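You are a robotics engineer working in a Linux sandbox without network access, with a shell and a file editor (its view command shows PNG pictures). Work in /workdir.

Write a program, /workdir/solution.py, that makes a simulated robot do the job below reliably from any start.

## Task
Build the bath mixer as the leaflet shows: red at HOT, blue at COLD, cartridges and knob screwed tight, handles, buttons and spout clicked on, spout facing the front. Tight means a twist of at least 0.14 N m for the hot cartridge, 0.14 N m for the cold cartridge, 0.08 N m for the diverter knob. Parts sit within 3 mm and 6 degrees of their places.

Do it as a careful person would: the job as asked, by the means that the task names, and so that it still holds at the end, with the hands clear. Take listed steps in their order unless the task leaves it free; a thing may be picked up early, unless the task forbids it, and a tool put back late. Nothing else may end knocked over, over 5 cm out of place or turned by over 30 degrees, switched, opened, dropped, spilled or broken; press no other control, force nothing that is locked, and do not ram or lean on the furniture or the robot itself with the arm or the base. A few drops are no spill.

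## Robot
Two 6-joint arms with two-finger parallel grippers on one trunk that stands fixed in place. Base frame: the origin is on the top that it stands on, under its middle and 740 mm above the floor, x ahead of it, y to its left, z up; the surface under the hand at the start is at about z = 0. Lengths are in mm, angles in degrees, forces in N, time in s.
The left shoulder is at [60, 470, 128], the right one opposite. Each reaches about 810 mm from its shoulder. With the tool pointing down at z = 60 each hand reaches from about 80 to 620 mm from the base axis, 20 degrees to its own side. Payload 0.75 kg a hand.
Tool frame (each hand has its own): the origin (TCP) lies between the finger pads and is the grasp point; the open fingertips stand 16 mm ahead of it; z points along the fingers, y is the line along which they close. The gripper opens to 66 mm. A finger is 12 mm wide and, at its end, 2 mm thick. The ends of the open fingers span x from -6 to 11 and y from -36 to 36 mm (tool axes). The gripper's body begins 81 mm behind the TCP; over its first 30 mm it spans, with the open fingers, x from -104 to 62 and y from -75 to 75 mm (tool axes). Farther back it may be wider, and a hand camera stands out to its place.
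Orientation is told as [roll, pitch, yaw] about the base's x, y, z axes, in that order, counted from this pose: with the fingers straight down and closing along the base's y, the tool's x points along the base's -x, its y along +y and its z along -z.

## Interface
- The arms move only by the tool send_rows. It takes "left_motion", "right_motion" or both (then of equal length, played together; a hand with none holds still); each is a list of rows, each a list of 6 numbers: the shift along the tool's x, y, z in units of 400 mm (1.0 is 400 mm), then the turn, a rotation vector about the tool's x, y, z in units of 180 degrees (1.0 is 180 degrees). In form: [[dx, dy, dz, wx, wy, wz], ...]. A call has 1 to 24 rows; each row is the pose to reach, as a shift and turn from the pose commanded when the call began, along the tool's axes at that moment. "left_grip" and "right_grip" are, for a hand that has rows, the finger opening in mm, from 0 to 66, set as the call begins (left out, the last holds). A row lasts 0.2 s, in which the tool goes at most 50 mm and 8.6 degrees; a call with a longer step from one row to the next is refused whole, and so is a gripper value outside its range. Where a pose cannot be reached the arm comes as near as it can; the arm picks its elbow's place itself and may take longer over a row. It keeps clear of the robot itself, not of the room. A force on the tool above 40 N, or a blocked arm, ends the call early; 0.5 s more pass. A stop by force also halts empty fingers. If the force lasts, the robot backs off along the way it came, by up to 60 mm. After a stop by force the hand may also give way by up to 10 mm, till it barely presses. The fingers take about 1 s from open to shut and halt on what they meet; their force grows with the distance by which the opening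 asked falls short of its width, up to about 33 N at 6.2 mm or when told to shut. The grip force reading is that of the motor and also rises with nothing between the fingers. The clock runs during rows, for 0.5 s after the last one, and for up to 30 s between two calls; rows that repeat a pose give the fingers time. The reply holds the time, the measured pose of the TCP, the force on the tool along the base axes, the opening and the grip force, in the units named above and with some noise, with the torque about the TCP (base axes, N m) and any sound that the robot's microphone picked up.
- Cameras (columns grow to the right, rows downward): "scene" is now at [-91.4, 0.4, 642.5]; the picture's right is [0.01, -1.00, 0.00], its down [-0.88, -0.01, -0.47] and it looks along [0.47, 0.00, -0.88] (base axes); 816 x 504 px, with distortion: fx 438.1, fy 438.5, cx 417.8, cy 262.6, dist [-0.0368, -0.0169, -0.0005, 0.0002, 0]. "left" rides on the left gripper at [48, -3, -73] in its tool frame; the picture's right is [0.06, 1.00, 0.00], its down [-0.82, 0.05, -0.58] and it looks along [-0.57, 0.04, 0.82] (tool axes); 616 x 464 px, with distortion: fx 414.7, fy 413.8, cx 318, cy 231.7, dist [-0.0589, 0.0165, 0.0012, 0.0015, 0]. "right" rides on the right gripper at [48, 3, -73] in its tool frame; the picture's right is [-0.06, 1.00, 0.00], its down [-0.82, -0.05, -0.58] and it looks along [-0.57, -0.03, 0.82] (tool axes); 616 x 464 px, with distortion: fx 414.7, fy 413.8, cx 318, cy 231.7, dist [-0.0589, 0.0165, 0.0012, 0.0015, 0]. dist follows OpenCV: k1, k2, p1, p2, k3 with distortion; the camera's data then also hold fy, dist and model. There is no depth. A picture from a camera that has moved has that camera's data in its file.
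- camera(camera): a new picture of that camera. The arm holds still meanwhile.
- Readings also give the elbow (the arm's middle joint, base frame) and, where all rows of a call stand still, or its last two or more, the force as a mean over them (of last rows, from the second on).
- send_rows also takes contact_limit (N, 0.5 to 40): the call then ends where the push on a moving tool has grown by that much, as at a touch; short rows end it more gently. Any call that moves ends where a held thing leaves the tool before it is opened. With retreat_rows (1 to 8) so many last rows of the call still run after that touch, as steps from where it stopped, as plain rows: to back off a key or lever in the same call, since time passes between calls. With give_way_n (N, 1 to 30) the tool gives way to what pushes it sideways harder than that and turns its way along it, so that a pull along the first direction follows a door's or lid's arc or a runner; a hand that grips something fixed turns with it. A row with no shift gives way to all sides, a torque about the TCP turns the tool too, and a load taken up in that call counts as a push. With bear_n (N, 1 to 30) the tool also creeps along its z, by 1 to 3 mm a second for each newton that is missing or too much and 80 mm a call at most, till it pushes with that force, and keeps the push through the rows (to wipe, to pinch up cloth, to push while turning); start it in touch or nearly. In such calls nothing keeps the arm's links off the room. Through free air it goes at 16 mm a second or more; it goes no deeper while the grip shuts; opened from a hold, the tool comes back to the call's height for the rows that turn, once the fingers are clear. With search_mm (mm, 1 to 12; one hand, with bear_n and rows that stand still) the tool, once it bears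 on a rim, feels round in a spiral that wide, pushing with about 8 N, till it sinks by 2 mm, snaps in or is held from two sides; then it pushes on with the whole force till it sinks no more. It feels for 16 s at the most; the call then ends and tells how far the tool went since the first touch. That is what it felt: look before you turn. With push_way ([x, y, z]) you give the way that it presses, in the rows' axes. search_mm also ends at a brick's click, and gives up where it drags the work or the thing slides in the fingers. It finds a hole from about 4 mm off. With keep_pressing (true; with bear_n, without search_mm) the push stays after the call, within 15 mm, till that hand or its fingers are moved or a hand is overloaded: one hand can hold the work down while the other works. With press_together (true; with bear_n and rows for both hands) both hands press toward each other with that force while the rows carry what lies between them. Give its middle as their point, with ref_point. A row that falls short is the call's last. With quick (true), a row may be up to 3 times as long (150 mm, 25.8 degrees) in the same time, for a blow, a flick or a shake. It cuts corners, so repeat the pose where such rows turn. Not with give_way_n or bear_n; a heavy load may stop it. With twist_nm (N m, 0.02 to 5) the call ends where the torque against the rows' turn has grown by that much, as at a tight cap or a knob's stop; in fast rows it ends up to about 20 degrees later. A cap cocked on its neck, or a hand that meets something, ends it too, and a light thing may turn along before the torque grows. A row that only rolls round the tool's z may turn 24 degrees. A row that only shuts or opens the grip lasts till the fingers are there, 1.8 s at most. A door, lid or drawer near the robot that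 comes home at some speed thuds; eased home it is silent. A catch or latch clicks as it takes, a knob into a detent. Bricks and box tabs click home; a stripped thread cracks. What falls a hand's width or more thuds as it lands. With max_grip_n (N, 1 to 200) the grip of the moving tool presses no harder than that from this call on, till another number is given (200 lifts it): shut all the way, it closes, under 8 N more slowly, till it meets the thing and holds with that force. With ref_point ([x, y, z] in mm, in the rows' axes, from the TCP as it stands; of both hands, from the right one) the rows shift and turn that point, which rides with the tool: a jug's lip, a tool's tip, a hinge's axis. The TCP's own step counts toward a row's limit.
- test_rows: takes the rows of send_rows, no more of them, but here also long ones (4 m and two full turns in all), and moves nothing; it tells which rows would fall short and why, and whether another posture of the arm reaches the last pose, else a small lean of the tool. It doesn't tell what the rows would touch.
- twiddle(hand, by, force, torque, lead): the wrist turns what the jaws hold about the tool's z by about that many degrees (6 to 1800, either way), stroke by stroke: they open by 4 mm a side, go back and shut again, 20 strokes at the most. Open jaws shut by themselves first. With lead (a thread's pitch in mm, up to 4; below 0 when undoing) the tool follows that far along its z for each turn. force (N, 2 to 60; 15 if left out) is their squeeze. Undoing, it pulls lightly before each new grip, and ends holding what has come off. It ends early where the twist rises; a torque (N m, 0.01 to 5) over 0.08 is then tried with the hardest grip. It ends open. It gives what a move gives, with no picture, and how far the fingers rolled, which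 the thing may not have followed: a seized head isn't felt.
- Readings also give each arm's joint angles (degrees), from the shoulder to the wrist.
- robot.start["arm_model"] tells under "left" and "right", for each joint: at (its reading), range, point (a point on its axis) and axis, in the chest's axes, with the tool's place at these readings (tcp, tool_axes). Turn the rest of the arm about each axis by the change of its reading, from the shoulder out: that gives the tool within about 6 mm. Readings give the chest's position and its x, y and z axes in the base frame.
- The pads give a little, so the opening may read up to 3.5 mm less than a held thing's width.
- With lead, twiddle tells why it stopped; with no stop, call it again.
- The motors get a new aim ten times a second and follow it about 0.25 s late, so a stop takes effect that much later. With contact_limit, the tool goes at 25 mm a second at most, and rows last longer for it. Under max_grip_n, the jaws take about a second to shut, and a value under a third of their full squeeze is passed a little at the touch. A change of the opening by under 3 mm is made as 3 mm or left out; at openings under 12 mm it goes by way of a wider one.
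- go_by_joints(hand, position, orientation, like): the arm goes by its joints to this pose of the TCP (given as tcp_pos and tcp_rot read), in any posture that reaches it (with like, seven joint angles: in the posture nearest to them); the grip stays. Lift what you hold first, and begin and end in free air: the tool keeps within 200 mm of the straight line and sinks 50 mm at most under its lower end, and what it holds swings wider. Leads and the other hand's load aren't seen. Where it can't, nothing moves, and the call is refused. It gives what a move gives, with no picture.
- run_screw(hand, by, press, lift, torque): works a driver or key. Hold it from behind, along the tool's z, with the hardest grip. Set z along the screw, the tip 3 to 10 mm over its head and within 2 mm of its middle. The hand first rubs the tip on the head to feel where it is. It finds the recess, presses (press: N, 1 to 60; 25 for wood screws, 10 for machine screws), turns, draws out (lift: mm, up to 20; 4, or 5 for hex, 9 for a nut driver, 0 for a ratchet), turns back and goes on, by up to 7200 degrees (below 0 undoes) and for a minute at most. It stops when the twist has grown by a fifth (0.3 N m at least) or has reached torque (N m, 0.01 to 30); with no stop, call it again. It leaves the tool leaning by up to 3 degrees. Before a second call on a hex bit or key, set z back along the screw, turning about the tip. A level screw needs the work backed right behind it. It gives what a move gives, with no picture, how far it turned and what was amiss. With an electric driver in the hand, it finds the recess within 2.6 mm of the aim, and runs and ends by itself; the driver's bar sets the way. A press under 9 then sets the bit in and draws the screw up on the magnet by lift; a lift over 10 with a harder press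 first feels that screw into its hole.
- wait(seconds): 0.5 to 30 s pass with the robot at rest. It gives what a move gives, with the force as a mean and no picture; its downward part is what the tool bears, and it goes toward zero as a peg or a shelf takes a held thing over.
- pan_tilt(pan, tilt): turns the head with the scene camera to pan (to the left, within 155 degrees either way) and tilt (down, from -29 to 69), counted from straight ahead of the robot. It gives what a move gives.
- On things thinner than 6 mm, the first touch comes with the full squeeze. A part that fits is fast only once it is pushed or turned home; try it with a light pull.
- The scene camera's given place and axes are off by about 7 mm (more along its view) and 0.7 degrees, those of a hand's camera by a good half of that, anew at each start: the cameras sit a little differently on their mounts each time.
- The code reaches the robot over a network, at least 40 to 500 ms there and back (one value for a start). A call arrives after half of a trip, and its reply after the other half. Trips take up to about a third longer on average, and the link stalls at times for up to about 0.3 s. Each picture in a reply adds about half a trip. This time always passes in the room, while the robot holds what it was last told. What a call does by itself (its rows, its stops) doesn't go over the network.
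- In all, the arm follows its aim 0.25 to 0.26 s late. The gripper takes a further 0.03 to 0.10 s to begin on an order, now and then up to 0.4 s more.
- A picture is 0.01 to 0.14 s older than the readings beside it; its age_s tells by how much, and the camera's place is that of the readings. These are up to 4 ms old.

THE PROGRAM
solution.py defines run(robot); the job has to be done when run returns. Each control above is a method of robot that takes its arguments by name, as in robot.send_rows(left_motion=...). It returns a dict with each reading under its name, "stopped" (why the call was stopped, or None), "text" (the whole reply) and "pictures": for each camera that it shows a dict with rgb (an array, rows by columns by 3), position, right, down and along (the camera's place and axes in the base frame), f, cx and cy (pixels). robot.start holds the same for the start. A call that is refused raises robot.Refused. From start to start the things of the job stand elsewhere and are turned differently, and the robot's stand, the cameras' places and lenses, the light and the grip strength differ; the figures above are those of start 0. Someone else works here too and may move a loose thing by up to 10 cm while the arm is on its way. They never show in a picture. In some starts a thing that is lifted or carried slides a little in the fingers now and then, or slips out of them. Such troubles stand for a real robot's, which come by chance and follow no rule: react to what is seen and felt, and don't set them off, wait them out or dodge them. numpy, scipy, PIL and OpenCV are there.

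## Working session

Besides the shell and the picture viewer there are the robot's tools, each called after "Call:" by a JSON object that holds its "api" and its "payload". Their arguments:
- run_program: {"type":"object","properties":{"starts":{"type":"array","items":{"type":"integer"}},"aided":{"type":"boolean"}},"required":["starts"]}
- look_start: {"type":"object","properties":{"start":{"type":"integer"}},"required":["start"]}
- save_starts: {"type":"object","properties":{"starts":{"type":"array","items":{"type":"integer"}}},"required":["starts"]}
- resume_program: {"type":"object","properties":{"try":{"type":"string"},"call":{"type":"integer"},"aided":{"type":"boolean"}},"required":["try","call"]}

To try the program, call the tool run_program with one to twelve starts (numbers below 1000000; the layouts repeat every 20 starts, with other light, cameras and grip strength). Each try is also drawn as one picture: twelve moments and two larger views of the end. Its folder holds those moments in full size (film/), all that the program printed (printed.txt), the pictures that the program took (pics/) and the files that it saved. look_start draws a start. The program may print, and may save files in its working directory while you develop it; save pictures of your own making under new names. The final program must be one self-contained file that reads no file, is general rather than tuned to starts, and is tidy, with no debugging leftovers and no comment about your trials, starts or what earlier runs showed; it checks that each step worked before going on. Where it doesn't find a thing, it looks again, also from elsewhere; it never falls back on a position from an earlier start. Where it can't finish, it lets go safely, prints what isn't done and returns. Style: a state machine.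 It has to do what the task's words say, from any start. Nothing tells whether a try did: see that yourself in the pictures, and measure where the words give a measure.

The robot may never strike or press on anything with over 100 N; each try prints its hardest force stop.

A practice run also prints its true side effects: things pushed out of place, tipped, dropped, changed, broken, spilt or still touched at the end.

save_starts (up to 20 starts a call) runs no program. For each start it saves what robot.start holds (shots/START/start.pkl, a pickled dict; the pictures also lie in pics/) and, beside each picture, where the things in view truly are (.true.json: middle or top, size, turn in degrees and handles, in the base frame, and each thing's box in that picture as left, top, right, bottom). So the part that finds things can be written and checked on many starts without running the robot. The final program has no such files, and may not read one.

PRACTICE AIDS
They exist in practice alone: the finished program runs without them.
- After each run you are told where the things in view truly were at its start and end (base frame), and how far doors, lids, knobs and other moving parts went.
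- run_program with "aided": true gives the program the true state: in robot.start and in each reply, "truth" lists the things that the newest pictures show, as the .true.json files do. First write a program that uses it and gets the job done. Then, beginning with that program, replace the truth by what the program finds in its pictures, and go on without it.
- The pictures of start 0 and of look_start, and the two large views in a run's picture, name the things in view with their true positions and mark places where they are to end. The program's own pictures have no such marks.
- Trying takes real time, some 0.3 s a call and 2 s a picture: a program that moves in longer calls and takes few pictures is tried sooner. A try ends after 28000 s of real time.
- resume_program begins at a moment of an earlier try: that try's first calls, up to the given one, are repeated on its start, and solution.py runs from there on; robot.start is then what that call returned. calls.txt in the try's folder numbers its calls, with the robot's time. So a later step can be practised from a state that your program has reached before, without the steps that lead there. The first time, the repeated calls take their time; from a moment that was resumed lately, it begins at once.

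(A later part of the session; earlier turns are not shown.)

```bash
cd /workdir/dev; cat src/30_body* src/40_arm*
```

```text
# ---------------------------------------------------------------- the mixer body
# Its frame lies on the table under the middle of the plate, with x to the back and y to HOT.

PLATE = Box(Pose([0, 0, 11]), (72.5, 150, 11))
PLATE_TOP, PORT_TOP = 22.0, 78.0
PORTS = {"hot": (-12.5, 90.0), "hub": (-12.5, 0.0), "cold": (-12.5, -90.0)}
DIVERTER, DIVERTER_TOP, STUD_TOP = (42.5, 0.0), 69.0, 83.0
BODY_SOLIDS = [Rod.post(20.9, 22, PORT_TOP, *at) for at in PORTS.values()] + [
    Rod([-12.5, -90, 44], [-12.5, 90, 44], 13), Rod([-12.5, 0, 46], [42.5, 0, 46], 9),
    Rod.post(12, 30, DIVERTER_TOP, *DIVERTER)]


def label_corners(side):
    return np.array([[-66.5, 68 * side, 22.2], [-48.5, 68 * side, 22.2],
                     [-48.5, 112.1 * side, 22.2], [-66.5, 112.1 * side, 22.2]])


def body_outline(eye):
    curves = [circle(12, DIVERTER_TOP, 24, *DIVERTER),
              flanks(Rod.post(2.9, 71, STUD_TOP - 1, *DIVERTER), eye, 4)]
    for name, at in PORTS.items():
        curves += [circle(20.8, PORT_TOP, 40, *at), circle(12, PORT_TOP, 24, *at)]
        if name != "hub":
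            curves += [circle(27, 25.8, 40, *at), circle(21.15, 58, 48, *at), circle(21.15, 64, 48, *at),
                       polygon(label_corners(np.sign(at[1])), 7)]
    rounding = 3.3
    for out, along, far, long, count in ((X, Y, 72.5, 150, 28), (-X, Y, 72.5, 150, 28),
                                         (Y, X, 150, 72.5, 14), (-Y, X, 150, 72.5, 14)):
        if eye @ out < far - 10:
            middle = out * (far - rounding) + Z * (22 - rounding)
            edge = flanks(Rod(middle - along * long * 1.2, middle + along * long * 1.2, rounding), eye, count)
            curves.append(edge[edge[:, :3] @ out > far - rounding])
    bores = [circle(10.5, PORT_TOP - 1.5, 24, *at) for at in PORTS.values()]
    return np.vstack([seen_past(np.vstack(curves), BODY_SOLIDS, eye)] + bores)


def fit_body(view, outline, body, doubt, screens=()):
    """Fits the body in a hand's picture; doubt is by how many degrees the hand may be off."""
    along = view.pose.R[:, 2]
    spread = np.linspace(-doubt, doubt, 2 * int(doubt / 2) + 1) if doubt >= 2 else [0]
    guesses = [body.turned(rotation(spin * along), view.eye).shifted(3 * depth * along)
               for spin in spread for depth in spread]
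    fits = [refine(view, outline, guess, 3 * doubt, doubt, screens, (7, 5, 3, 2), body, view.eye)
            for guess in search(view, outline, guesses, 10 + 14 * doubt, screens, 2.0, 2)]
    best = max(fits, key=lambda fit: fit.support, default=Fit(body))
    return refine(view, outline, best.pose, 10 * doubt, 3 * doubt, screens, (2,), body)


def find_body(view, outline):
    """Finds the body in the head's picture, from a red patch that has a plate and a blue label beside it."""
    hot = label_corners(1).mean(0)
    cold = line(*label_corners(-1).reshape(2, 2, 3).mean(1), 5)[:, :3]
    plate = np.array([[x, y, 22] for x in (-35, 30, 60) for y in (-135, -45, 45, 135)])
    around = np.array([[x, y, 0] for x in (-92, 110) for y in (-130, -60, 60, 130)]
                      + [[x, y, 0] for x in (-50, 50) for y in (-175, 175)])
    guesses = [Pose.upright(patch, yaw) @ Pose(-hot)
               for patch in view.on_level(view.patches("red"), hot[2]) for yaw in range(0, 360, 3)]
    signs = ((-1, "blue", cold), (1, "table", plate), (-1, "table", around))
    guesses.sort(key=lambda guess: sum(sign * np.sum(view.match(paint, guess(points))) / len(points)
                                       for sign, paint, points in signs))
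    fits = [refine(view, outline, guess, (30, 30, 7), (0.5, 0.5, 5), view.screens, (4, 3, 2, 1.5))
            for guess in search(view, outline, guesses[:16], 16, view.screens, keep=3)]
    return max(fits, key=lambda fit: fit.support * fit.count, default=Fit(Pose()))
# ---------------------------------------------------------------- an arm with its gripper and camera

# Corners of the finger on the tool's +y side, from the plane that it closes to: the near and far
# end of the tip, the tip's outer corner, and one point each up its outer and its far edge.
FINGER = np.array([[8.3, 0.07, 16], [-1.47, -0.13, 15.6], [8.3, 1.7, 16], [14.45, 15.2, -15], [-23.6, 6.05, -45]])
OPEN = 66.0
TIPS = 16.0             # the fingertips are this far ahead of the TCP
HOVER = 11.0            # the hand looks last from this far over where it will touch
JOINT_LOW = np.array([-170, -95, 25, -100, 8, -171])
JOINT_HIGH = np.array([170, 66, 168, 100, 120, 171])

# The room that a hand takes: its fingers' cross sections (z, x from, x to, thickness) and its body.
FINGER_SECTIONS = np.array([[16, -2, 9, 2], [-15, -13, 15, 16], [-45, -24, 21, 27], [-81, -35, 28, 40]])
FINGER_SKIN = np.array([[x, y, z] for a, b in zip(FINGER_SECTIONS, FINGER_SECTIONS[1:])
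                        for z, low, high, thickness in np.linspace(a, b, 5)
                        for x in np.linspace(low, high, 4) for y in (0, thickness)])
HAND = [Box(Pose([0, 0, -96]), (40, 75, 15)), Box(Pose([-52, 0, -111]), (52, 34, 30)),
        Box(Pose([50, 0, -86]), (15, 24, 25)), Rod([0, 0, -111], [0, 0, -225], 42)]
HAND_SKIN = np.vstack([solid.skin(22) for solid in HAND])


def fingers(gap):
    return [(FINGER + [0, gap / 2, 0]) * [1, side, 1] for side in (1, -1)]


def finger_outline(gap):
    curves = []
    for near, far, outer, outer_up, far_up in fingers(gap):
        curves += [line(near, far, 10, 0.12), line(near, outer, 2, 0.35),
                   line(outer, outer_up, 24, 0.04), line(far, far_up, 24, 0.04)]
    return np.vstack(curves)


class Chain:
    """The arm's kinematics; joints are heading, shoulder, elbow, forearm roll, wrist, tool roll."""

    def __init__(self, model, chest):
        points = np.array(model["point"], float)
        upper = points[3] - points[1]
        self.shoulder = points[1] + np.round(chest)
        self.upper, self.fore = norm(upper), norm(points[5] - points[3])
        self.hand = norm(model["tcp"] - points[5])
        self.crook = angle_between(upper, Z) * np.sign(upper @ np.cross(model["axis"][1], Z)) - model["at"][1]

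    def forward(self, q):
        plane = rotation(q[0] * Z)
        upper, fore = plane @ rotation((q[1] + self.crook) * Y), plane @ rotation((q[1] + q[2]) * Y)
        R = fore @ rotation(q[3] * Z) @ rotation(q[4] * Y) @ rotation(q[5] * Z)
        return Pose(self.shoulder + self.upper * upper[:, 2] + self.fore * fore[:, 2] + self.hand * R[:, 2], R)

    def points(self, q):
        """The elbow, the wrist and the TCP."""
        elbow = self.shoulder + self.upper * rotation(q[0] * Z) @ rotation((q[1] + self.crook) * Y) @ Z
        return np.vstack([elbow, self.forward(q)([-self.hand * Z, 0 * Z])])

    def links(self, q):
        """The upper arm and the forearm."""
        elbow, wrist, _ = self.points(q)
        return [Rod(self.shoulder, elbow, 50), Rod(elbow, wrist, 38)]

    def levers(self, q):
        """For each joint, in m, the levers of weights at the elbow, the wrist and the TCP."""
        heights = self.points(q)[:, 2]
        return np.array([heights - self.points(q + step)[:, 2] for step in 0.1 * np.eye(6)]) / np.radians(100)

    def inverse(self, pose):
        """The joints for a pose, with the elbow up; out of reach, those of the stretched arm."""
        wrist = pose.p - self.hand * pose.R[:, 2] - self.shoulder
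        cosine = (wrist @ wrist - self.upper ** 2 - self.fore ** 2) / (2 * self.upper * self.fore)
        bend = np.arccos(np.clip(cosine, -1, 1))
        raised = np.arctan2(self.fore * np.sin(bend), self.upper + self.fore * np.cos(bend))
        shoulder = angle_between(wrist, Z) - np.degrees(raised) - self.crook
        elbow = np.degrees(bend) + self.crook
        rest = (rotation(heading(wrist) * Z) @ rotation((shoulder + elbow) * Y)).T @ pose.R
        return np.array([heading(wrist), shoulder, elbow, heading(rest[:, 2]),
                         angle_between(rest[:, 2], Z), heading([-rest[2, 0], rest[2, 1]])])


# What may be wrong in an arm's readings, and by about how much: the zeros of the joints, the place
# and lean of the shoulder, the place and lean of the camera on the hand.
ERRORS = np.array([0.9, 0.3, 0.3, 2.5, 2.5, 3.0, 8, 8, 1.5, 0.3, 0.3, 0.4, 0.2, 0.7, 0.25, 0.25])

# The soft joints: the arm's weights at the elbow, the wrist and the TCP in N, how far each joint
# gives to a N m, and how far it trails its command, by itself and as a share of its sag.
WEIGHTS = np.array([7.5, 5.3, 3.2])
GIVE = np.array([0.45, 0.19, 0.21, 0.6, 0.3, 0.5])
PLAY, LOADED_PLAY = np.array([0.1, 0.3, 0.2, 0.09, 0.13, 0.1]), 0.48
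LEVER = np.radians([450, 500, 380, 200, 200, 40])       # mm at the fingertips to a degree


class Arm:
    """One arm. Poses going in and out are true ones, as far as the calibration knows them."""

    def __init__(self, robot, side):
        self.robot, self.side = robot, side
        self.chain = Chain(robot.start["arm_model"][side], robot.start["chest position"])
        self.errors = np.zeros(len(ERRORS))
        self.sightings = []
        self.barred = []                # joints at which the arm would meet the robot's own body
        self.sounds = ""
        self.note(robot.start)
        self.sense = np.zeros(6)        # which way each joint went last
        self.aim = self.command(self.q)
        self.fit_mount(View(robot.start["pictures"][side]))

    def note(self, reply):
        self.reply = reply
        roll, pitch, yaw = reply[self.side + "_tcp_rot"]
        axes = rotation(yaw * Z) @ rotation(pitch * Y) @ rotation(roll * X) @ DOWN
        self.q = self.chain.inverse(Pose(reply[self.side + "_tcp_pos"], axes))
        self.gap = reply[self.side + "_finger_gap"]
        self.twist = reply[self.side + "_moment"][2]
        self.push = reply[self.side + "_wrist_force"][2]
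        self.sounds += "".join(line for line in reply.get("text", "").splitlines() if line.startswith("heard"))

    # ---- the camera and the calibration

    def fit_mount(self, view):
        """Finds the camera's place on the hand from the fingers in its picture."""
        view.pose = self.chain.forward(self.q).inv() @ view.pose
        guesses = nearer_and_farther(view, [Pose()], range(-11, 12, 2))
        tips = finger_outline(self.gap)
        guess = search(view, lambda eye: tips[tips[:, 2] > 0], guesses, 34)[0]
        fit = refine(view, lambda eye: tips, guess, (3, 3, 4), 0.25, reaches=(6, 3, 2), prior=Pose(),
                     pivot=view.eye)
        self.mount = fit.pose.inv() @ view.pose
        return fit

    def look(self):
        view = View(self.robot.camera(camera=self.side)["pictures"][self.side])
        self.place_view(view)
        return view

    def place_view(self, view):
        view.pose = self.mount
        covered = np.zeros((view.height, view.width), np.uint8)
        share = np.linspace(0, 1, 12)[:, None]
        for side, (near, far, outer, outer_up, far_up) in zip((1, -1), fingers(self.gap)):
            edge = view.project(np.vstack([far_up + (far - far_up) * share, near,
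                                           outer + (outer_up - outer) * share * 1.25]))
            beyond = view.width / 2 + side * view.width
            edge = np.vstack([edge, [beyond, edge[-1, 1]], [beyond, 2 * view.height],
                              [edge[0, 0], 2 * view.height]])
            cv2.fillPoly(covered, [np.round(edge).astype(np.int32)], 1)
        view.clear = cv2.dilate(covered, np.ones((9, 9), np.uint8)) == 0
        view.pose = self.tool @ self.camera(self.errors)

    def base(self, errors):
        return Pose(errors[6:9]).turned(rotation([*errors[9:11], 0]), self.chain.shoulder)

    def actual(self, q, errors=None):
        errors = self.errors if errors is None else errors
        return self.base(errors) @ self.chain.forward(q + errors[:6])

    def camera(self, errors):
        """The camera's pose on the tool."""
        return Pose(errors[11:14], rotation([*errors[14:16], 0])) @ self.mount

    def joints(self, pose):
        """The readings that the joints give when the tool truly is at the pose."""
        return self.chain.inverse(self.base(self.errors).inv() @ pose) - self.errors[:6]

    @property
    def tool(self):
        return self.actual(self.q)

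    def calibrate(self, fit, known):
        """Learns from a thing at a known pose, just fitted about its origin in a picture."""
        firmness = np.linalg.inv(np.linalg.inv(fit.information + 1e-6 * np.eye(6))
                                 + np.diag(np.repeat([0.5, 0.12], 3) ** 2))
        in_camera = (self.tool @ self.camera(self.errors)).inv() @ fit.pose
        self.sightings.append((self.q, in_camera, known, np.linalg.cholesky(firmness).T))

        def misses(scaled):
            out = [scaled]
            for q, seen, there, weight in self.sightings:
                pose = self.actual(q, scaled * ERRORS) @ self.camera(scaled * ERRORS) @ seen
                miss = weight @ np.r_[pose.p - there.p, rotation_vector(pose.R @ there.R.T)]
                out.append(miss / (1 + miss @ miss / 25) ** 0.25)
            return np.concatenate(out)

        self.errors = least_squares(misses, self.errors / ERRORS, max_nfev=8).x * ERRORS

    # ---- the room that it needs

    def allows(self, q):
        barred = any(np.all(np.abs(q - other) < [6, 4, 3, 10, 7, 20]) for other in self.barred)
        return bool(np.all((q > JOINT_LOW) & (q < JOINT_HIGH))) and not barred

    def reaches(self, pose):
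        return self.allows(self.joints(pose))

    def clears_body(self, pose):
        """Asks the robot whether the arm, if it has to fold up for this pose, keeps clear of its own shoulder."""
        q = self.joints(pose)
        if q[2] > 125 and "no clear posture" in self.robot.test_rows(**self.motion([q + [0, 0, 1, 0, 0, 0]]))["text"]:
            self.barred.append(q)
        return self.allows(q)

    def solids(self):
        both = Box(Pose([0, 0, -32]), (25, self.gap / 2 + 25, 48))
        return self.chain.links(self.q) + [solid.at(self.tool) for solid in HAND + [both]]

    def room(self, q, gap, solids, load=None):
        """The distance to each solid at these joints; the hand's body keeps a margin of its own."""
        tool = self.actual(q)
        finger = FINGER_SKIN + [0, gap / 2, 0]
        near = np.vstack([finger, finger * [1, -1, 1]] + ([] if load is None else [load]))
        far = np.vstack([tool(HAND_SKIN), self.chain.links(q)[1].skin(60)])
        return np.minimum(gaps(tool(near), solids), gaps(far, solids) - 6)

    # ---- moving

    def motion(self, aims):
        """The argument that commands the joints of aims, one row each."""
        start = self.chain.forward(self.aim).inv()
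        steps = [start @ self.chain.forward(q) for q in aims]
        return {self.side + "_motion": [np.r_[step.p / 400, rotation_vector(step.R) / 180].tolist() for step in steps]}

    def send(self, aims, grip=None, **options):
        """Tells whether the call ran to its end."""
        if grip is not None:
            options[self.side + "_grip"] = float(np.clip(grip, 0, OPEN))
        self.note(self.robot.send_rows(**self.motion(aims), **options))
        self.aim = self.q.copy() if self.reply["stopped"] else aims[-1]
        return not self.reply["stopped"]

    def rows(self, start, end, pace=44.0):
        """Aims that lead from start to end in steps that a row can make."""
        jump = self.chain.forward(start).inv() @ self.chain.forward(end)
        turn = np.abs(end - start)
        turns = turn[5] / 22 if turn[:5].max() < 1e-6 else max(norm(rotation_vector(jump.R)), turn.max()) / 7.5
        return list(np.linspace(start, end, int(max(norm(jump.p) / pace, turns)) + 2)[1:])

    def command(self, q, push=0.0):
        """The aim that brings the joints to q, against sag and play, and makes the tool push straight down."""
        sag = GIVE * (self.chain.levers(q) @ (WEIGHTS - [0, 0, push]))
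        return q - sag + self.sense * (PLAY + LOADED_PLAY * np.abs(sag))

    def lead(self, path, pace=44.0, push=0.0):
        """Runs the joints along a path, which begins about where they are. Tells whether they were not stopped."""
        aims = [self.aim]
        for last, q in zip(path, path[1:]):
            self.sense = np.where(np.abs(q - last) * LEVER > 0.15, np.sign(q - last), self.sense)
            aims += self.rows(aims[-1], self.command(q, push), pace)
        aims.append(aims[-1])
        return all(self.send(aims[k:k + 24]) for k in range(1, len(aims), 24))

    def follow(self, path, pace=44.0):
        """Leads through free air, where the end of the move tells what the command truly is."""
        free = self.lead([self.q, *path], pace)
        if free:
            self.aim = self.command(self.q)
        return free

    def straight(self, start, end, spacing=24.0):
        """The path of the joints on a straight line between two poses."""
        count = int(max(norm(end.p - start.p) / spacing, norm(rotation_vector(end.R @ start.R.T)) / 6)) + 1
        return [self.joints(start.toward(end, share)) for share in np.arange(1, count + 1) / count]

    def move(self, pose, spacing=24.0):
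        return self.follow(self.straight(self.tool, pose, spacing))

    def settle(self, pose, sideways=0.8, along=1.5, tries=6):
        """Corrects till the fingertips are that near their place; the last tries settle for a little less."""
        for count in range(tries):
            miss = ((pose.inv() @ self.tool)(TIPS * Z) - TIPS * Z) / max(1, (count + 2) / 4)
            if norm(miss[:2]) < sideways and abs(miss[2]) < along:
                break
            # The play of a joint that has to turn back is made up for only in part, so that it does not overshoot.
            self.sense = self.sense * np.where((self.joints(pose) - self.q) * LEVER * self.sense < -0.15, 0.6, 1)
            self.aim = self.command(self.q)
            self.move(pose, 10)

    def height(self, pose):
        return self.tool.p[2] - pose.p[2]

    def line_up(self, pose, touch):
        """Comes down in small steps till it is right over the pose, a little higher than touch."""
        if self.height(pose) > touch + HOVER + 6:
            self.move(pose.shifted((touch + HOVER + 2) * Z), 8)
        for _ in range(7):
            if norm((self.tool(TIPS * Z) - pose(TIPS * Z))[:2]) < 0.6 and self.height(pose) < touch + 8:
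                break
            self.move(pose.shifted(max(self.height(pose) - 3, touch + 4) * Z), 3)
        #D dev('lined up', self.tool.p - pose.p - touch * Z)

    def bear(self, pose, down, push):
        """Goes slowly down the plumb line of a pose, with about that push where it is in touch."""
        level = pose.shifted(self.height(pose) * Z)
        return self.lead([self.joints(level), self.joints(level.shifted(-down * Z))], 3.0, push)

    def lower(self, pose, touch=0.0, most=9.0):
        """Goes down to a pose, most gently about the height touch, or till it has to push more than most."""
        push = 0.0
        while (height := self.height(pose)) > 0.5 and push <= most:
            down = min(height + 1, 7 if height < touch - 4 else 4)
            if not self.bear(pose, down, push):
                break
            #D dev('lowered', self.tool.p - pose.p, push, self.push)
            if height - self.height(pose) < down / 3:
                push += 4.5

    def relax(self):
        """Takes the push out of the command, short of lifting."""
        self.sense = np.array([0, 0.6, 0.6, 0, 0, 0])
        self.lead([self.q, self.q])

    def seek(self, pose):
        """Pushes lightly, feeling round for a hole, and goes down in it to the height of the pose."""
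        if self.send([self.aim] * 3, bear_n=10, search_mm=4, push_way=(-Z @ self.tool.R).tolist()):
            # Only a stop takes back what the search has added to the command.
            self.send(self.rows(self.aim, self.joints(self.tool.shifted(-12 * Z)) - self.q + self.aim, 1.5),
                      contact_limit=0.5)
        #D dev_reply(self)
        self.lower(pose.shifted((self.tool.p - pose.p) * [1, 1, 0]), np.inf)

    def roll(self, by, **options):
        return self.send(self.rows(self.aim, self.aim + [0, 0, 0, 0, 0, by]), **options)

    def open(self, gap):
        self.send([self.aim], gap)

    def shut(self, force=200):
        self.send([self.aim], 0, max_grip_n=force)
        self.pause()

    def pause(self):
        self.send([self.aim] * 3)
```

```bash
cd /workdir/dev; cat src/50_table* src/55_steps* src/60_planning*
```

```text
# ---------------------------------------------------------------- what is known of the table

TOP = Box(Pose([300, 0, -50]), (1000, 1000, 50))
POLE = [Rod.post(58, 0, 60), Rod([0, 0, 0], [-130, 0, 620], 36)]
LEAST_SCORE = 0.3


class Table:
    """The body with what is mounted on it, the loose things, and what stands in the way."""

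    def __init__(self, shoulders):
        self.fixtures = POLE + [Rod.post(r, 0, top, *shoulder[:2]) for shoulder in shoulders
                                for r, top in ((105, 22), (64, 85), (52, 165))]
        self.leaflet = []
        self.body = Pose()
        self.mounted = {}           # by step, with poses in the body's frame
        self.loose = []
        self.carried = []
        self.refuted = []           # sightings that a closer look did not bear out
        self.spilt = False          # a part has fallen; it may lie anywhere and any way up

    def assembly(self):
        solids = [PLATE] + BODY_SOLIDS + [solid for thing in self.mounted.values() for solid in thing.solids]
        return [solid.at(self.body) for solid in solids]

    def assembly_outline(self, eye):
        things = list(self.mounted.values())
        curves = [seen_past(body_outline(eye), [solid for thing in things for solid in thing.solids], eye)]
        for thing in things:
            others = BODY_SOLIDS + [solid for other in things if other is not thing for solid in other.solids]
            curves.append(seen_past(placed(thing.shape.outline(thing.pose.inv()(eye)), thing.pose), others, eye))
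        return np.vstack(curves)

    def solids(self, without=None):
        return ([TOP] + self.fixtures + self.leaflet + self.assembly()
                + [solid for thing in self.loose if thing is not without for solid in thing.solids])

    def all_of(self, *shapes):
        return [thing for thing in self.loose if thing.shape in shapes]

    def drop(self, thing):
        self.loose = [other for other in self.loose if other is not thing]

    def missing(self, shape):
        known = self.loose + self.carried + list(self.mounted.values())
        return STOCK[shape] - sum(thing.shape is shape for thing in known)

    def levels(self, shape, points, fallen):
        """The level that a shape would rest on at these points; nan where it cannot be."""
        points = points * [1, 1, 0] + 5 * Z
        levels = np.where((points[:, 0] > -60) & (points[:, 0] < 720) & (np.abs(points[:, 1]) < 600), 0.0, np.nan)
        for solid in self.fixtures + self.leaflet:
            levels[solid.distance(points) < 2] = np.nan
        levels[PLATE.at(self.body).distance(points) < 0] = PLATE_TOP if self.spilt else np.nan
        for block in self.all_of(*NESTS):
            top = block.shape.height if self.spilt else np.nan
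            levels[block.solids[0].distance(points) < 0] = top if fallen else NESTS[block.shape].get(shape, top)
        return levels

    def sight(self, view, shape, fallen=False):
        """All that might be a thing of this shape in the picture."""
        screens = self.fixtures + self.leaflet + self.assembly() + view.screens
        if shape not in NESTS:
            screens = screens + [block.solids[0] for block in self.all_of(*NESTS)]
        if shape is SPOUT and not fallen:
            nests = [block.pose @ Pose.upright([0, 0, 0], end) @ SPOUT_NEST
                     for block in self.all_of(SPOUT_BLOCK) for end in (0, 180)]
            return [fit_thing(view, shape, [nest], 14, screens, turn=(1, 1, 4)) for nest in nests]
        lies = [rotation(vector) for vector in shape.fallen] if fallen else [np.eye(3)]
        return [thing for paint in shape.paints if lies
                for thing in spot(view, shape, paint, lies, lambda at: self.levels(shape, at, fallen), screens)]

    def admit(self, sighted):
        """Takes the best of the sighted things into the stock, as far as they are missing."""
        for thing in sorted(sighted, key=lambda thing: -thing.score):
            others = self.assembly()[1:] + self.fixtures + [
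                solid for other in self.loose for solid in other.solids
                if thing.fallen or thing.shape not in NESTS.get(other.shape, ())]
            known = any(old.shape is thing.shape and norm(old.middle - thing.middle) < 12
                        for old in self.refuted + self.loose)
            if (thing.score > LEAST_SCORE and self.missing(thing.shape) > 0 and not known
                    and np.all(gaps(thing.pose(thing.shape.hull), others) > -4)):
                self.loose.append(thing)

    def survey(self, view, shapes=tuple(STOCK)):
        """Adds the missing things that the picture shows: blocks first, upright before fallen."""
        parts = [shape for shape in shapes if shape not in NESTS]
        rounds = [(parts, [False, True])] if self.spilt else [(parts, [False]), (parts, [True])]
        for kinds, ways in [(NESTS, [False])] + rounds:
            self.admit([thing for shape in kinds if self.missing(shape) > 0
                        for fallen in ways for thing in self.sight(view, shape, fallen)])

    def confirm(self, view):
        """Forgets the things whose places the picture shows to be empty."""
        for thing in list(self.loose):
            screens = self.solids(thing)[1:] + view.screens
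            whole = outline_at(view, thing.shape.outline, thing.pose)
            shown = view.shows(view.project(seen_past(whole, screens, view.eye)[:, :3]))
            if shown.sum() > 0.7 * len(whole) and fit_thing(view, thing.shape, [thing.pose], 8, screens).score < 0.2:
                self.drop(thing)

    def nest_of(self, spout):
        """The block that the spout stands in, if any; that tells at which end the block has its hole."""
        for block in self.all_of(SPOUT_BLOCK):
            for pose in (block.pose, block.pose @ Pose.upright([0, 0, 0], 180)):
                if norm(pose(SPOUT_NEST.p) - spout.pose.p) < 25 and not spout.fallen:
                    block.pose = pose
                    return block
        return None

    def likeliest_lie(self, view, seen, middle, reach, screens):
        """The thing as it was seen or, if that fits clearly better, lying another way."""
        shape, fits = seen.shape, []
        for tip in (0 * Y, *shape.fallen) if shape.fallen else ():
            level = self.levels(shape, middle[None], norm(tip) > 0)[0]
            if np.isfinite(level):
                guesses = guesses_at(view, shape, rotation(tip), level, shape.middle, view.project(middle))
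                fits.append(fit_thing(view, shape, guesses, reach, screens, (6, 6, 3), (2, 2, 8), keep=5))
        #D dev('lies', seen.pose.tilt, seen.merit, *['%.0f:%.2f' % (fit.pose.tilt, fit.merit) for fit in fits])
        return max([seen, *fits], key=lambda fit: fit.merit + 0.12 * (fit is seen))

    def update(self, view, thing, reach, least=0.4):
        """Finds a thing within reach of its place in a hand's picture. Tells whether it is there."""
        shape, pose = thing.shape, thing.pose
        span = 4 if reach < 10 else 10 if shape.period in (0, 90, 180, 360) else shape.period / 2
        count = round(span / min(8, 300 / shape.span)) if shape.period or thing.fallen else 0
        turns = [rotation(k * span / max(count, 1) * Z) for k in range(-count, count + 1)]
        block = self.nest_of(thing) if shape is SPOUT else None
        if block and self.update(view, block, reach + 6, 0.3):
            # The block shows better where the spout stands than the spout itself, which may lean in it.
            foot = Pose.upright(block.pose(SPOUT_NEST.p), pose.yaw)
            guesses, reach, slack = [foot.turned(turn, foot.p) for turn in turns], 2, ((0.7, 0.7, 0.5), (2, 2, 6))
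        else:
            guesses = [pose.turned(turn, thing.middle).shifted(up * Z) for turn in turns for up in (-3, 0, 3)]
            slack = ((6, 6, 3),)
        nested = NESTS.get(shape, ())
        screens = self.assembly() + view.screens + [solid for other in self.loose if other is not thing
                                                    and other.shape not in nested for solid in other.solids]
        seen = fit_thing(view, shape, guesses, reach, screens, *slack, keep=5)
        #D dev('seen', seen.pose.p - pose.p, wrap(seen.pose.yaw - pose.yaw), seen.support, seen.score, seen.redness)
        if reach > 10 and not block:
            seen = self.likeliest_lie(view, seen, thing.middle, reach, screens)
        if seen.support < least or seen.merit < 1.5 * least:
            return False
        thing.pose = Pose.upright(seen.pose.p, seen.pose.yaw) if not seen.fallen and not block else seen.pose
        thing.note_colour(seen.redness)
        return True
# ---------------------------------------------------------------- the steps of the leaflet

@dataclass(eq=False)
class Step:
    """One part to mount. The heights are those of the part's foot."""
    name: str
    shape: Shape
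    at: tuple               # its axis in the body's frame
    over: float             # the highest thing that it has to pass over
    entry: float            # here it meets its hole or its stem
    rest: float             # this far the hand lowers it without force
    home: float             # here it ends
    colour: int = 0
    twist: float = 0.0      # screwed this tight, in N m; well over what is asked, as the reading is rough
    pitch: float = 0.0      # of its thread
    clicks: bool = False


def pair(shape, *heights, marked=False, **fastening):
    return [Step(f"{port} {shape.name}", shape, PORTS[port], *heights, colour * marked, **fastening)
            for port, colour in (("hot", RED), ("cold", BLUE))]


LEAFLET = (pair(SEAT, 78, 78, 72.5, 53)
           + pair(CARTRIDGE, 78, 78, 72, 66, marked=True, twist=0.25, pitch=2)
           + pair(SHROUD, 124, 99, 79, 78)
           + [Step("diverter knob", KNOB, DIVERTER, 83, 83, 75.5, 69.5, twist=0.13, pitch=1)]
           + pair(HANDLE, 124, 124, 110, 108.3, marked=True, clicks=True)
           + pair(BUTTON, 135.5, 135.5, 130, 128.5, marked=True, clicks=True)
           + [Step("collar", COLLAR, PORTS["hub"], 78, 78, 78, 78),
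              Step("spout", SPOUT, PORTS["hub"], 89, 89, 68.5, 66, clicks=True)])

# A spout that lies on its side is first stood up in its block; this step is in the block's frame.
NESTING = Step("spout into its block", SPOUT, tuple(SPOUT_NEST.p[:2]), 27, 27, 6, 5)
# ---------------------------------------------------------------- planning

PAD_MIDDLE = 12.0       # the jaws bear on a part this far ahead of the TCP
RELAY_COST = 14.0       # setting a part down on the way is worth this much awkwardness


def grasp(shape, yaw, lean, slide=0.0):
    """The tool's pose in a part's frame; it leans about the line along which the jaws close."""
    axes = rotation(yaw * Z) @ DOWN @ rotation(lean * Y)
    return Pose((shape.tips + TIPS - PAD_MIDDLE + slide) * Z, axes) @ Pose([-shape.seat, 0, -PAD_MIDDLE])


def grasp_yaws(thing):
    shape = thing.shape
    if 20 < thing.pose.tilt < 160 and shape is not HANDLE:
        level = heading(np.cross(Z, thing.pose.R.T @ Z)) - 90
        return [level, level + 180]
    if shape is SPOUT:
        return [shape.jaws + offset for offset in (0, -9, 9)]
    return shape.jaws + np.arange(0, 360, shape.period or 15)


def stages(thing):
    """The tilts at which a thing may be set down, best first. A hand can tip it by little more than 90 degrees."""
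    return [90, 180] if thing.pose.tilt > 120 else [0, 8, thing.pose.tilt] if thing.fallen else [0]


def holds(thing, tilt):
    """The leans and slides of the grips in which a thing may be brought to that tilt, best first."""
    now = thing.pose.tilt if thing.fallen else 0
    leans = [lean for lean in range(-175, 181, 5) if max(abs(abs(lean) - now), abs(abs(lean) - tilt)) < 56]
    ideal = 0 if thing.shape is HANDLE and tilt < 20 else (now + tilt) / 2      # the spokes leave little room to lean
    slides = (-5, -7) if now > 120 else (0, 12, 24) if thing.shape is SPOUT and now else (0,)
    return [(lean, slide) for slide in slides for lean in sorted(leans, key=lambda lean: abs(abs(lean) - ideal))[:15]]


def opening(shape):
    return min(shape.width + 20, OPEN)


def backed_off(arm, thing, tool):
    """The tool drawn back till the fingertips are clear of the thing, leaning as the arm's reach demands."""
    local = tool.inv()(thing.pose(thing.shape.hull))
    between = local[np.abs(local[:, 0]) < 30, 2]
    back = max(TIPS - between.min(initial=TIPS) + HOVER, 0)
    tool = tool @ Pose(-back * Z)
    axis = unit(np.cross(Z, arm.chain.shoulder - tool.p))
    leaning = (tool.turned(rotation(lean * axis), tool(TIPS * Z)) for lean in np.arange(0, back / 6, 1.5))
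    return next((pose for pose in leaning if arm.reaches(pose)), tool)


def aloft(arm, pose, level, radius=1e3):
    """The pose raised to that level and drawn toward the shoulder till it is within reach and radius."""
    pose = pose.shifted(max(level - pose.p[2], 0) * Z)
    inward = (arm.chain.shoulder - pose.p) * [1, 1, 0]
    for drawn in np.arange(max(norm(inward) - radius, 0), max(norm(inward) - 200, 1), 8):
        if arm.reaches(pose.shifted(unit(inward) * drawn)):
            return pose.shifted(unit(inward) * drawn)
    return pose


def overlook(arm, thing, grip):
    """An upright pose that has the whole thing in the camera's view: turned like that grip, or else outward."""
    axes, points = (thing.pose @ grip).R, thing.pose(thing.shape.hull)
    level = points[:, 2].max() + 60 + thing.shape.span / 3
    outward = rotation(heading(thing.middle - arm.chain.shoulder) * Z) @ DOWN
    for axes in (turn_onto(axes[:, 2], -Z) @ axes, outward):
        overhang = max(((points - thing.middle) @ axes[:, 0]).max() - 25, 0)
        pose = Pose(thing.middle * [1, 1, 0] + overhang * axes[:, 0] + level * Z, axes)
        if arm.reaches(pose):
            break
    return aloft(arm, pose, level)


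def awkwardness(arm, poses, gap, solids):
    """How near the arm comes to its limits and to other things at these poses; inf if too near."""
    joints = np.array([arm.joints(pose) for pose in poses])
    if not all(arm.allows(q) for q in joints) or abs(joints[0, 5]) > 163:
        return np.inf
    room = np.min([arm.room(q, gap, solids) for q in joints[:2]], axis=0)
    if room.min() < 0.5:
        return np.inf
    crowding = np.maximum(12 - room[1:], 0)
    return (0.1 * (crowding ** 2).max() + np.abs(joints[0, 5]) / 70 + max(40 - joints[:, 2].min(), 0) / 3
            + max(joints[:, 2].max() - 148, 0) / 2 + max(joints[:, 4].max() - 110, 0) / 3)


@dataclass
class Plan:
    """How to move a thing: grip is the tool in its frame, target its pose when it is down."""
    arm: Arm
    thing: Thing
    grip: Pose
    target: Pose
    cost: float
    step: Step = None       # none if it only goes to another place on the table


def cheapest(plans):
    return min((plan for plan in plans if plan and plan.cost < np.inf), key=lambda plan: plan.cost, default=None)


class Planner:
    """Chooses the arm, the grip and the way for moving one thing."""

    def __init__(self, table, arms):
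        self.table, self.arms = table, arms

    def lift(self, thing):
        """How far a thing has to go straight up before it is free."""
        plumb = thing.middle * [1, 1, 0] + np.arange(0, 160, 2)[:, None] * Z
        under = np.min([solid.distance(plumb) for solid in self.table.solids(thing)], axis=0) < 2
        return max(plumb[under, 2].max() - thing.pose(thing.shape.hull)[:, 2].min(), 0) + 12

    def pick_cost(self, arm, thing, grip, pose):
        tool, there = pose @ grip, Thing(thing.shape, pose)
        poses = [tool, backed_off(arm, there, tool), tool.shifted(28 * Z)]
        return awkwardness(arm, poses, opening(thing.shape), self.table.solids(thing) + there.solids)

    def put_cost(self, arm, thing, grip, target, rise):
        tool, there = target.shifted(1.5 * Z) @ grip, Thing(thing.shape, target)
        poses = [tool, backed_off(arm, there, tool), tool.shifted(rise * Z)]
        return awkwardness(arm, poses, thing.shape.width + 14, self.table.solids(thing))

    def best_pick(self, arm, thing, lean, slide=0.0):
        grips = [grasp(thing.shape, yaw, lean, slide) for yaw in grasp_yaws(thing)]
        return min(((self.pick_cost(arm, thing, grip, thing.pose), grip) for grip in grips), key=lambda pair: pair[0])

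    def fitting(self, arm, thing, grip, step, cost=0.0):
        """The best of the equal ways in which a part in this grip can go onto the body."""
        plans = []
        for yaw in np.arange(0, 360, thing.shape.period if step.clicks and thing.shape.period else 20):
            target = self.table.body @ Pose.upright([*step.at, step.rest], yaw)
            put = self.put_cost(arm, thing, grip, target, step.over + HOVER - step.rest)
            # The camera, which looks along the tool's -x, is best turned to the middle of the body.
            put += 2 + 2 * (target @ grip).R[:, 0] @ unit((self.table.body([*PORTS["hub"], step.rest]) - target.p))
            if step.twist:
                put += max(arm.joints(target @ grip)[5] + 20, 0) / 40
            plans.append(Plan(arm, thing, grip, target, cost + put, step))
        return cheapest(plans)

    def finishes(self, step, thing, picked):
        """The best plan to mount a part, either picked where it is or as if it stood at hand."""
        shape, best = thing.shape, None
        for lean in sorted(range(-16, 17, 2), key=abs):
            price = abs(lean) * (2.0 if step.twist or shape is HANDLE else 0.7)
            for arm in self.arms:
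                pick, grip = self.best_pick(arm, thing, lean) if picked else (0, grasp(shape, shape.jaws, lean))
                if price + pick < (best.cost if best else np.inf):
                    best = cheapest([best, self.fitting(arm, thing, grip, step, price + pick)])
        return best

    def mounting(self, step, thing):
        """The plan that brings a part onto the body or, failing that, to a better place."""
        finish = self.finishes(step, thing, False)
        direct = None if thing.fallen else self.finishes(step, thing, True)
        patience = np.inf if thing.shape is SPOUT else RELAY_COST * (1 + 2 * thing.moves)
        if not finish or direct and direct.cost < finish.cost + patience:
            return direct
        for tilt in stages(thing):
            for hold in holds(thing, tilt):
                picks = [(arm, *self.best_pick(arm, thing, *hold)) for arm in self.arms]
                relay = cheapest(self.relay(arm, thing, grip, tilt, None if thing.fallen else finish, cost)
                                 for arm, cost, grip in picks if cost < np.inf)
                if relay:
                    return relay
        return direct

    def relay(self, arm, thing, grip, tilt, finish=None, cost=0.0):
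        """Sets a part down at that tilt, for the arm of the finishing plan or else for the same arm."""
        if thing.shape is SPOUT and tilt < 20:
            return self.nesting(arm, thing, grip, cost)
        jaws = grip.R[:, 1]
        lie = rotation(np.copysign(tilt, np.cross(Z, grip.R[:, 2]) @ jaws) * jaws)
        spots = [spot for spot in self.free_spots(thing, finish.target.p * [1, 1, 0] if finish else thing.middle)
                 if all(norm((spot - a.chain.shoulder)[:2]) < 545 for a in (arm, finish.arm if finish else arm))]
        best = None
        for rank, spot in enumerate(spots[:12] + spots[12:140:8]):
            price = cost + rank / 2 + (self.handiness(finish, spot) if finish else 0)
            for yaw in np.arange(0, 360, 30) if price < np.inf else ():
                there = Thing(thing.shape, thing.shape.resting(rotation(yaw * Z) @ lie).shifted(spot))
                total = price + self.put_cost(arm, thing, grip, there.pose, 20)
                if total < (best.cost if best else np.inf) and not finish:
                    total += self.next_pick_cost(arm, thing, there)
                best = cheapest([best, Plan(arm, thing, grip, there.pose, total)])
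            if best and best.cost < cost + 10:
                break
        return best

    def nesting(self, arm, thing, grip, cost):
        """Stands the spout in its block, if possible with its outlet on the post."""
        plans = []
        for block in self.table.all_of(SPOUT_BLOCK):
            others = self.table.solids(block)[1:] if thing in self.table.carried else self.table.assembly()
            for yaw in np.arange(-180, 180, 15):
                target = block.pose @ Pose.upright([*NESTING.at, NESTING.rest], yaw)
                if gaps(target(SPOUT.hull), others).min() > 15:
                    put = self.put_cost(arm, thing, grip, target, NESTING.over + HOVER) + 8 * (yaw != 0)
                    plans.append(Plan(arm, thing, grip, target, cost + put, NESTING))
        return cheapest(plans)

    def free_spots(self, thing, near):
        """Places on the table with room for a thing and a hand, those on its way first."""
        spots = np.mgrid[110:520:20, -400:401:20, 10:11].reshape(3, -1).T.astype(float)
        room = np.min([solid.distance(spots) for solid in self.table.solids(thing)[1:]], axis=0) - thing.shape.span / 2
        spots, room = spots[room > 22] * [1, 1, 0], room[room > 22]
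        way = np.linalg.norm(spots - thing.pose.p, axis=1) / 2 + np.linalg.norm(spots - near, axis=1)
        return spots[np.argsort(way + 4 * np.maximum(50 - room, 0))]

    def handiness(self, finish, spot):
        """What it would cost to pick the thing from that spot for the finishing plan."""
        return min(self.pick_cost(finish.arm, finish.thing, finish.grip, Pose.upright(spot, yaw))
                   for yaw in np.arange(0, 360, 30))

    def next_pick_cost(self, arm, thing, there):
        """What it would cost to pick the thing from there for its next stage."""
        lean, slide = holds(there, stages(there)[0])[0] if there.shape is not HANDLE else (there.pose.tilt / 2, 0)
        return min(self.pick_cost(arm, thing, grasp(thing.shape, yaw, sign * lean, slide), there.pose)
                   for yaw in grasp_yaws(there)[::1 + len(grasp_yaws(there)) // 8] for sign in (1, -1))


def route(arm, goal, solids, load=None):
    """Legs of joint paths to the goal: up, across and down, as low as is safe. None if there is no way."""
    start, ends = arm.tool, [arm.q, arm.joints(goal)]
    end_room = [arm.room(q, arm.gap, solids, load).min() for q in ends]
    best = np.inf, None
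    for level, radius in [(level, 1e3) for level in (0, 100, 135, 170, 205, 240)] + [(240, 380), (280, 280)]:
        up, over = aloft(arm, start, level, radius), aloft(arm, goal, level, radius)
        first, last = arm.joints(up), arm.joints(over)
        count = int(np.max(np.abs(last - first) * np.maximum(LEVER, 2)) / 26) + 1
        legs = [arm.straight(start, up), list(np.linspace(first, last, count + 1)[1:]), arm.straight(over, goal)]
        path = [q for leg in legs for q in leg]
        if not np.all((np.array(path) > JOINT_LOW - 4) & (np.array(path) < JOINT_HIGH + 2)):
            continue
        shortfall = 0.0
        for q in path:
            room = arm.room(q, arm.gap, solids, load).min()
            wanted = min([26] + [ease + 0.3 * norm((q - end) * LEVER) for ease, end in zip(end_room, ends)])
            shortfall += max(wanted - room, 0) ** 2 if room > min(2, *end_room) - 1 else np.inf
        if shortfall + level / 10 < best[0]:
            moving = [norm(up.p - start.p) > 3, True, norm(over.p - goal.p) > 3]
            best = shortfall + level / 10, [leg for leg, moves in zip(legs, moving) if moves]
        if shortfall < 4:
            break
    return best[1]
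```

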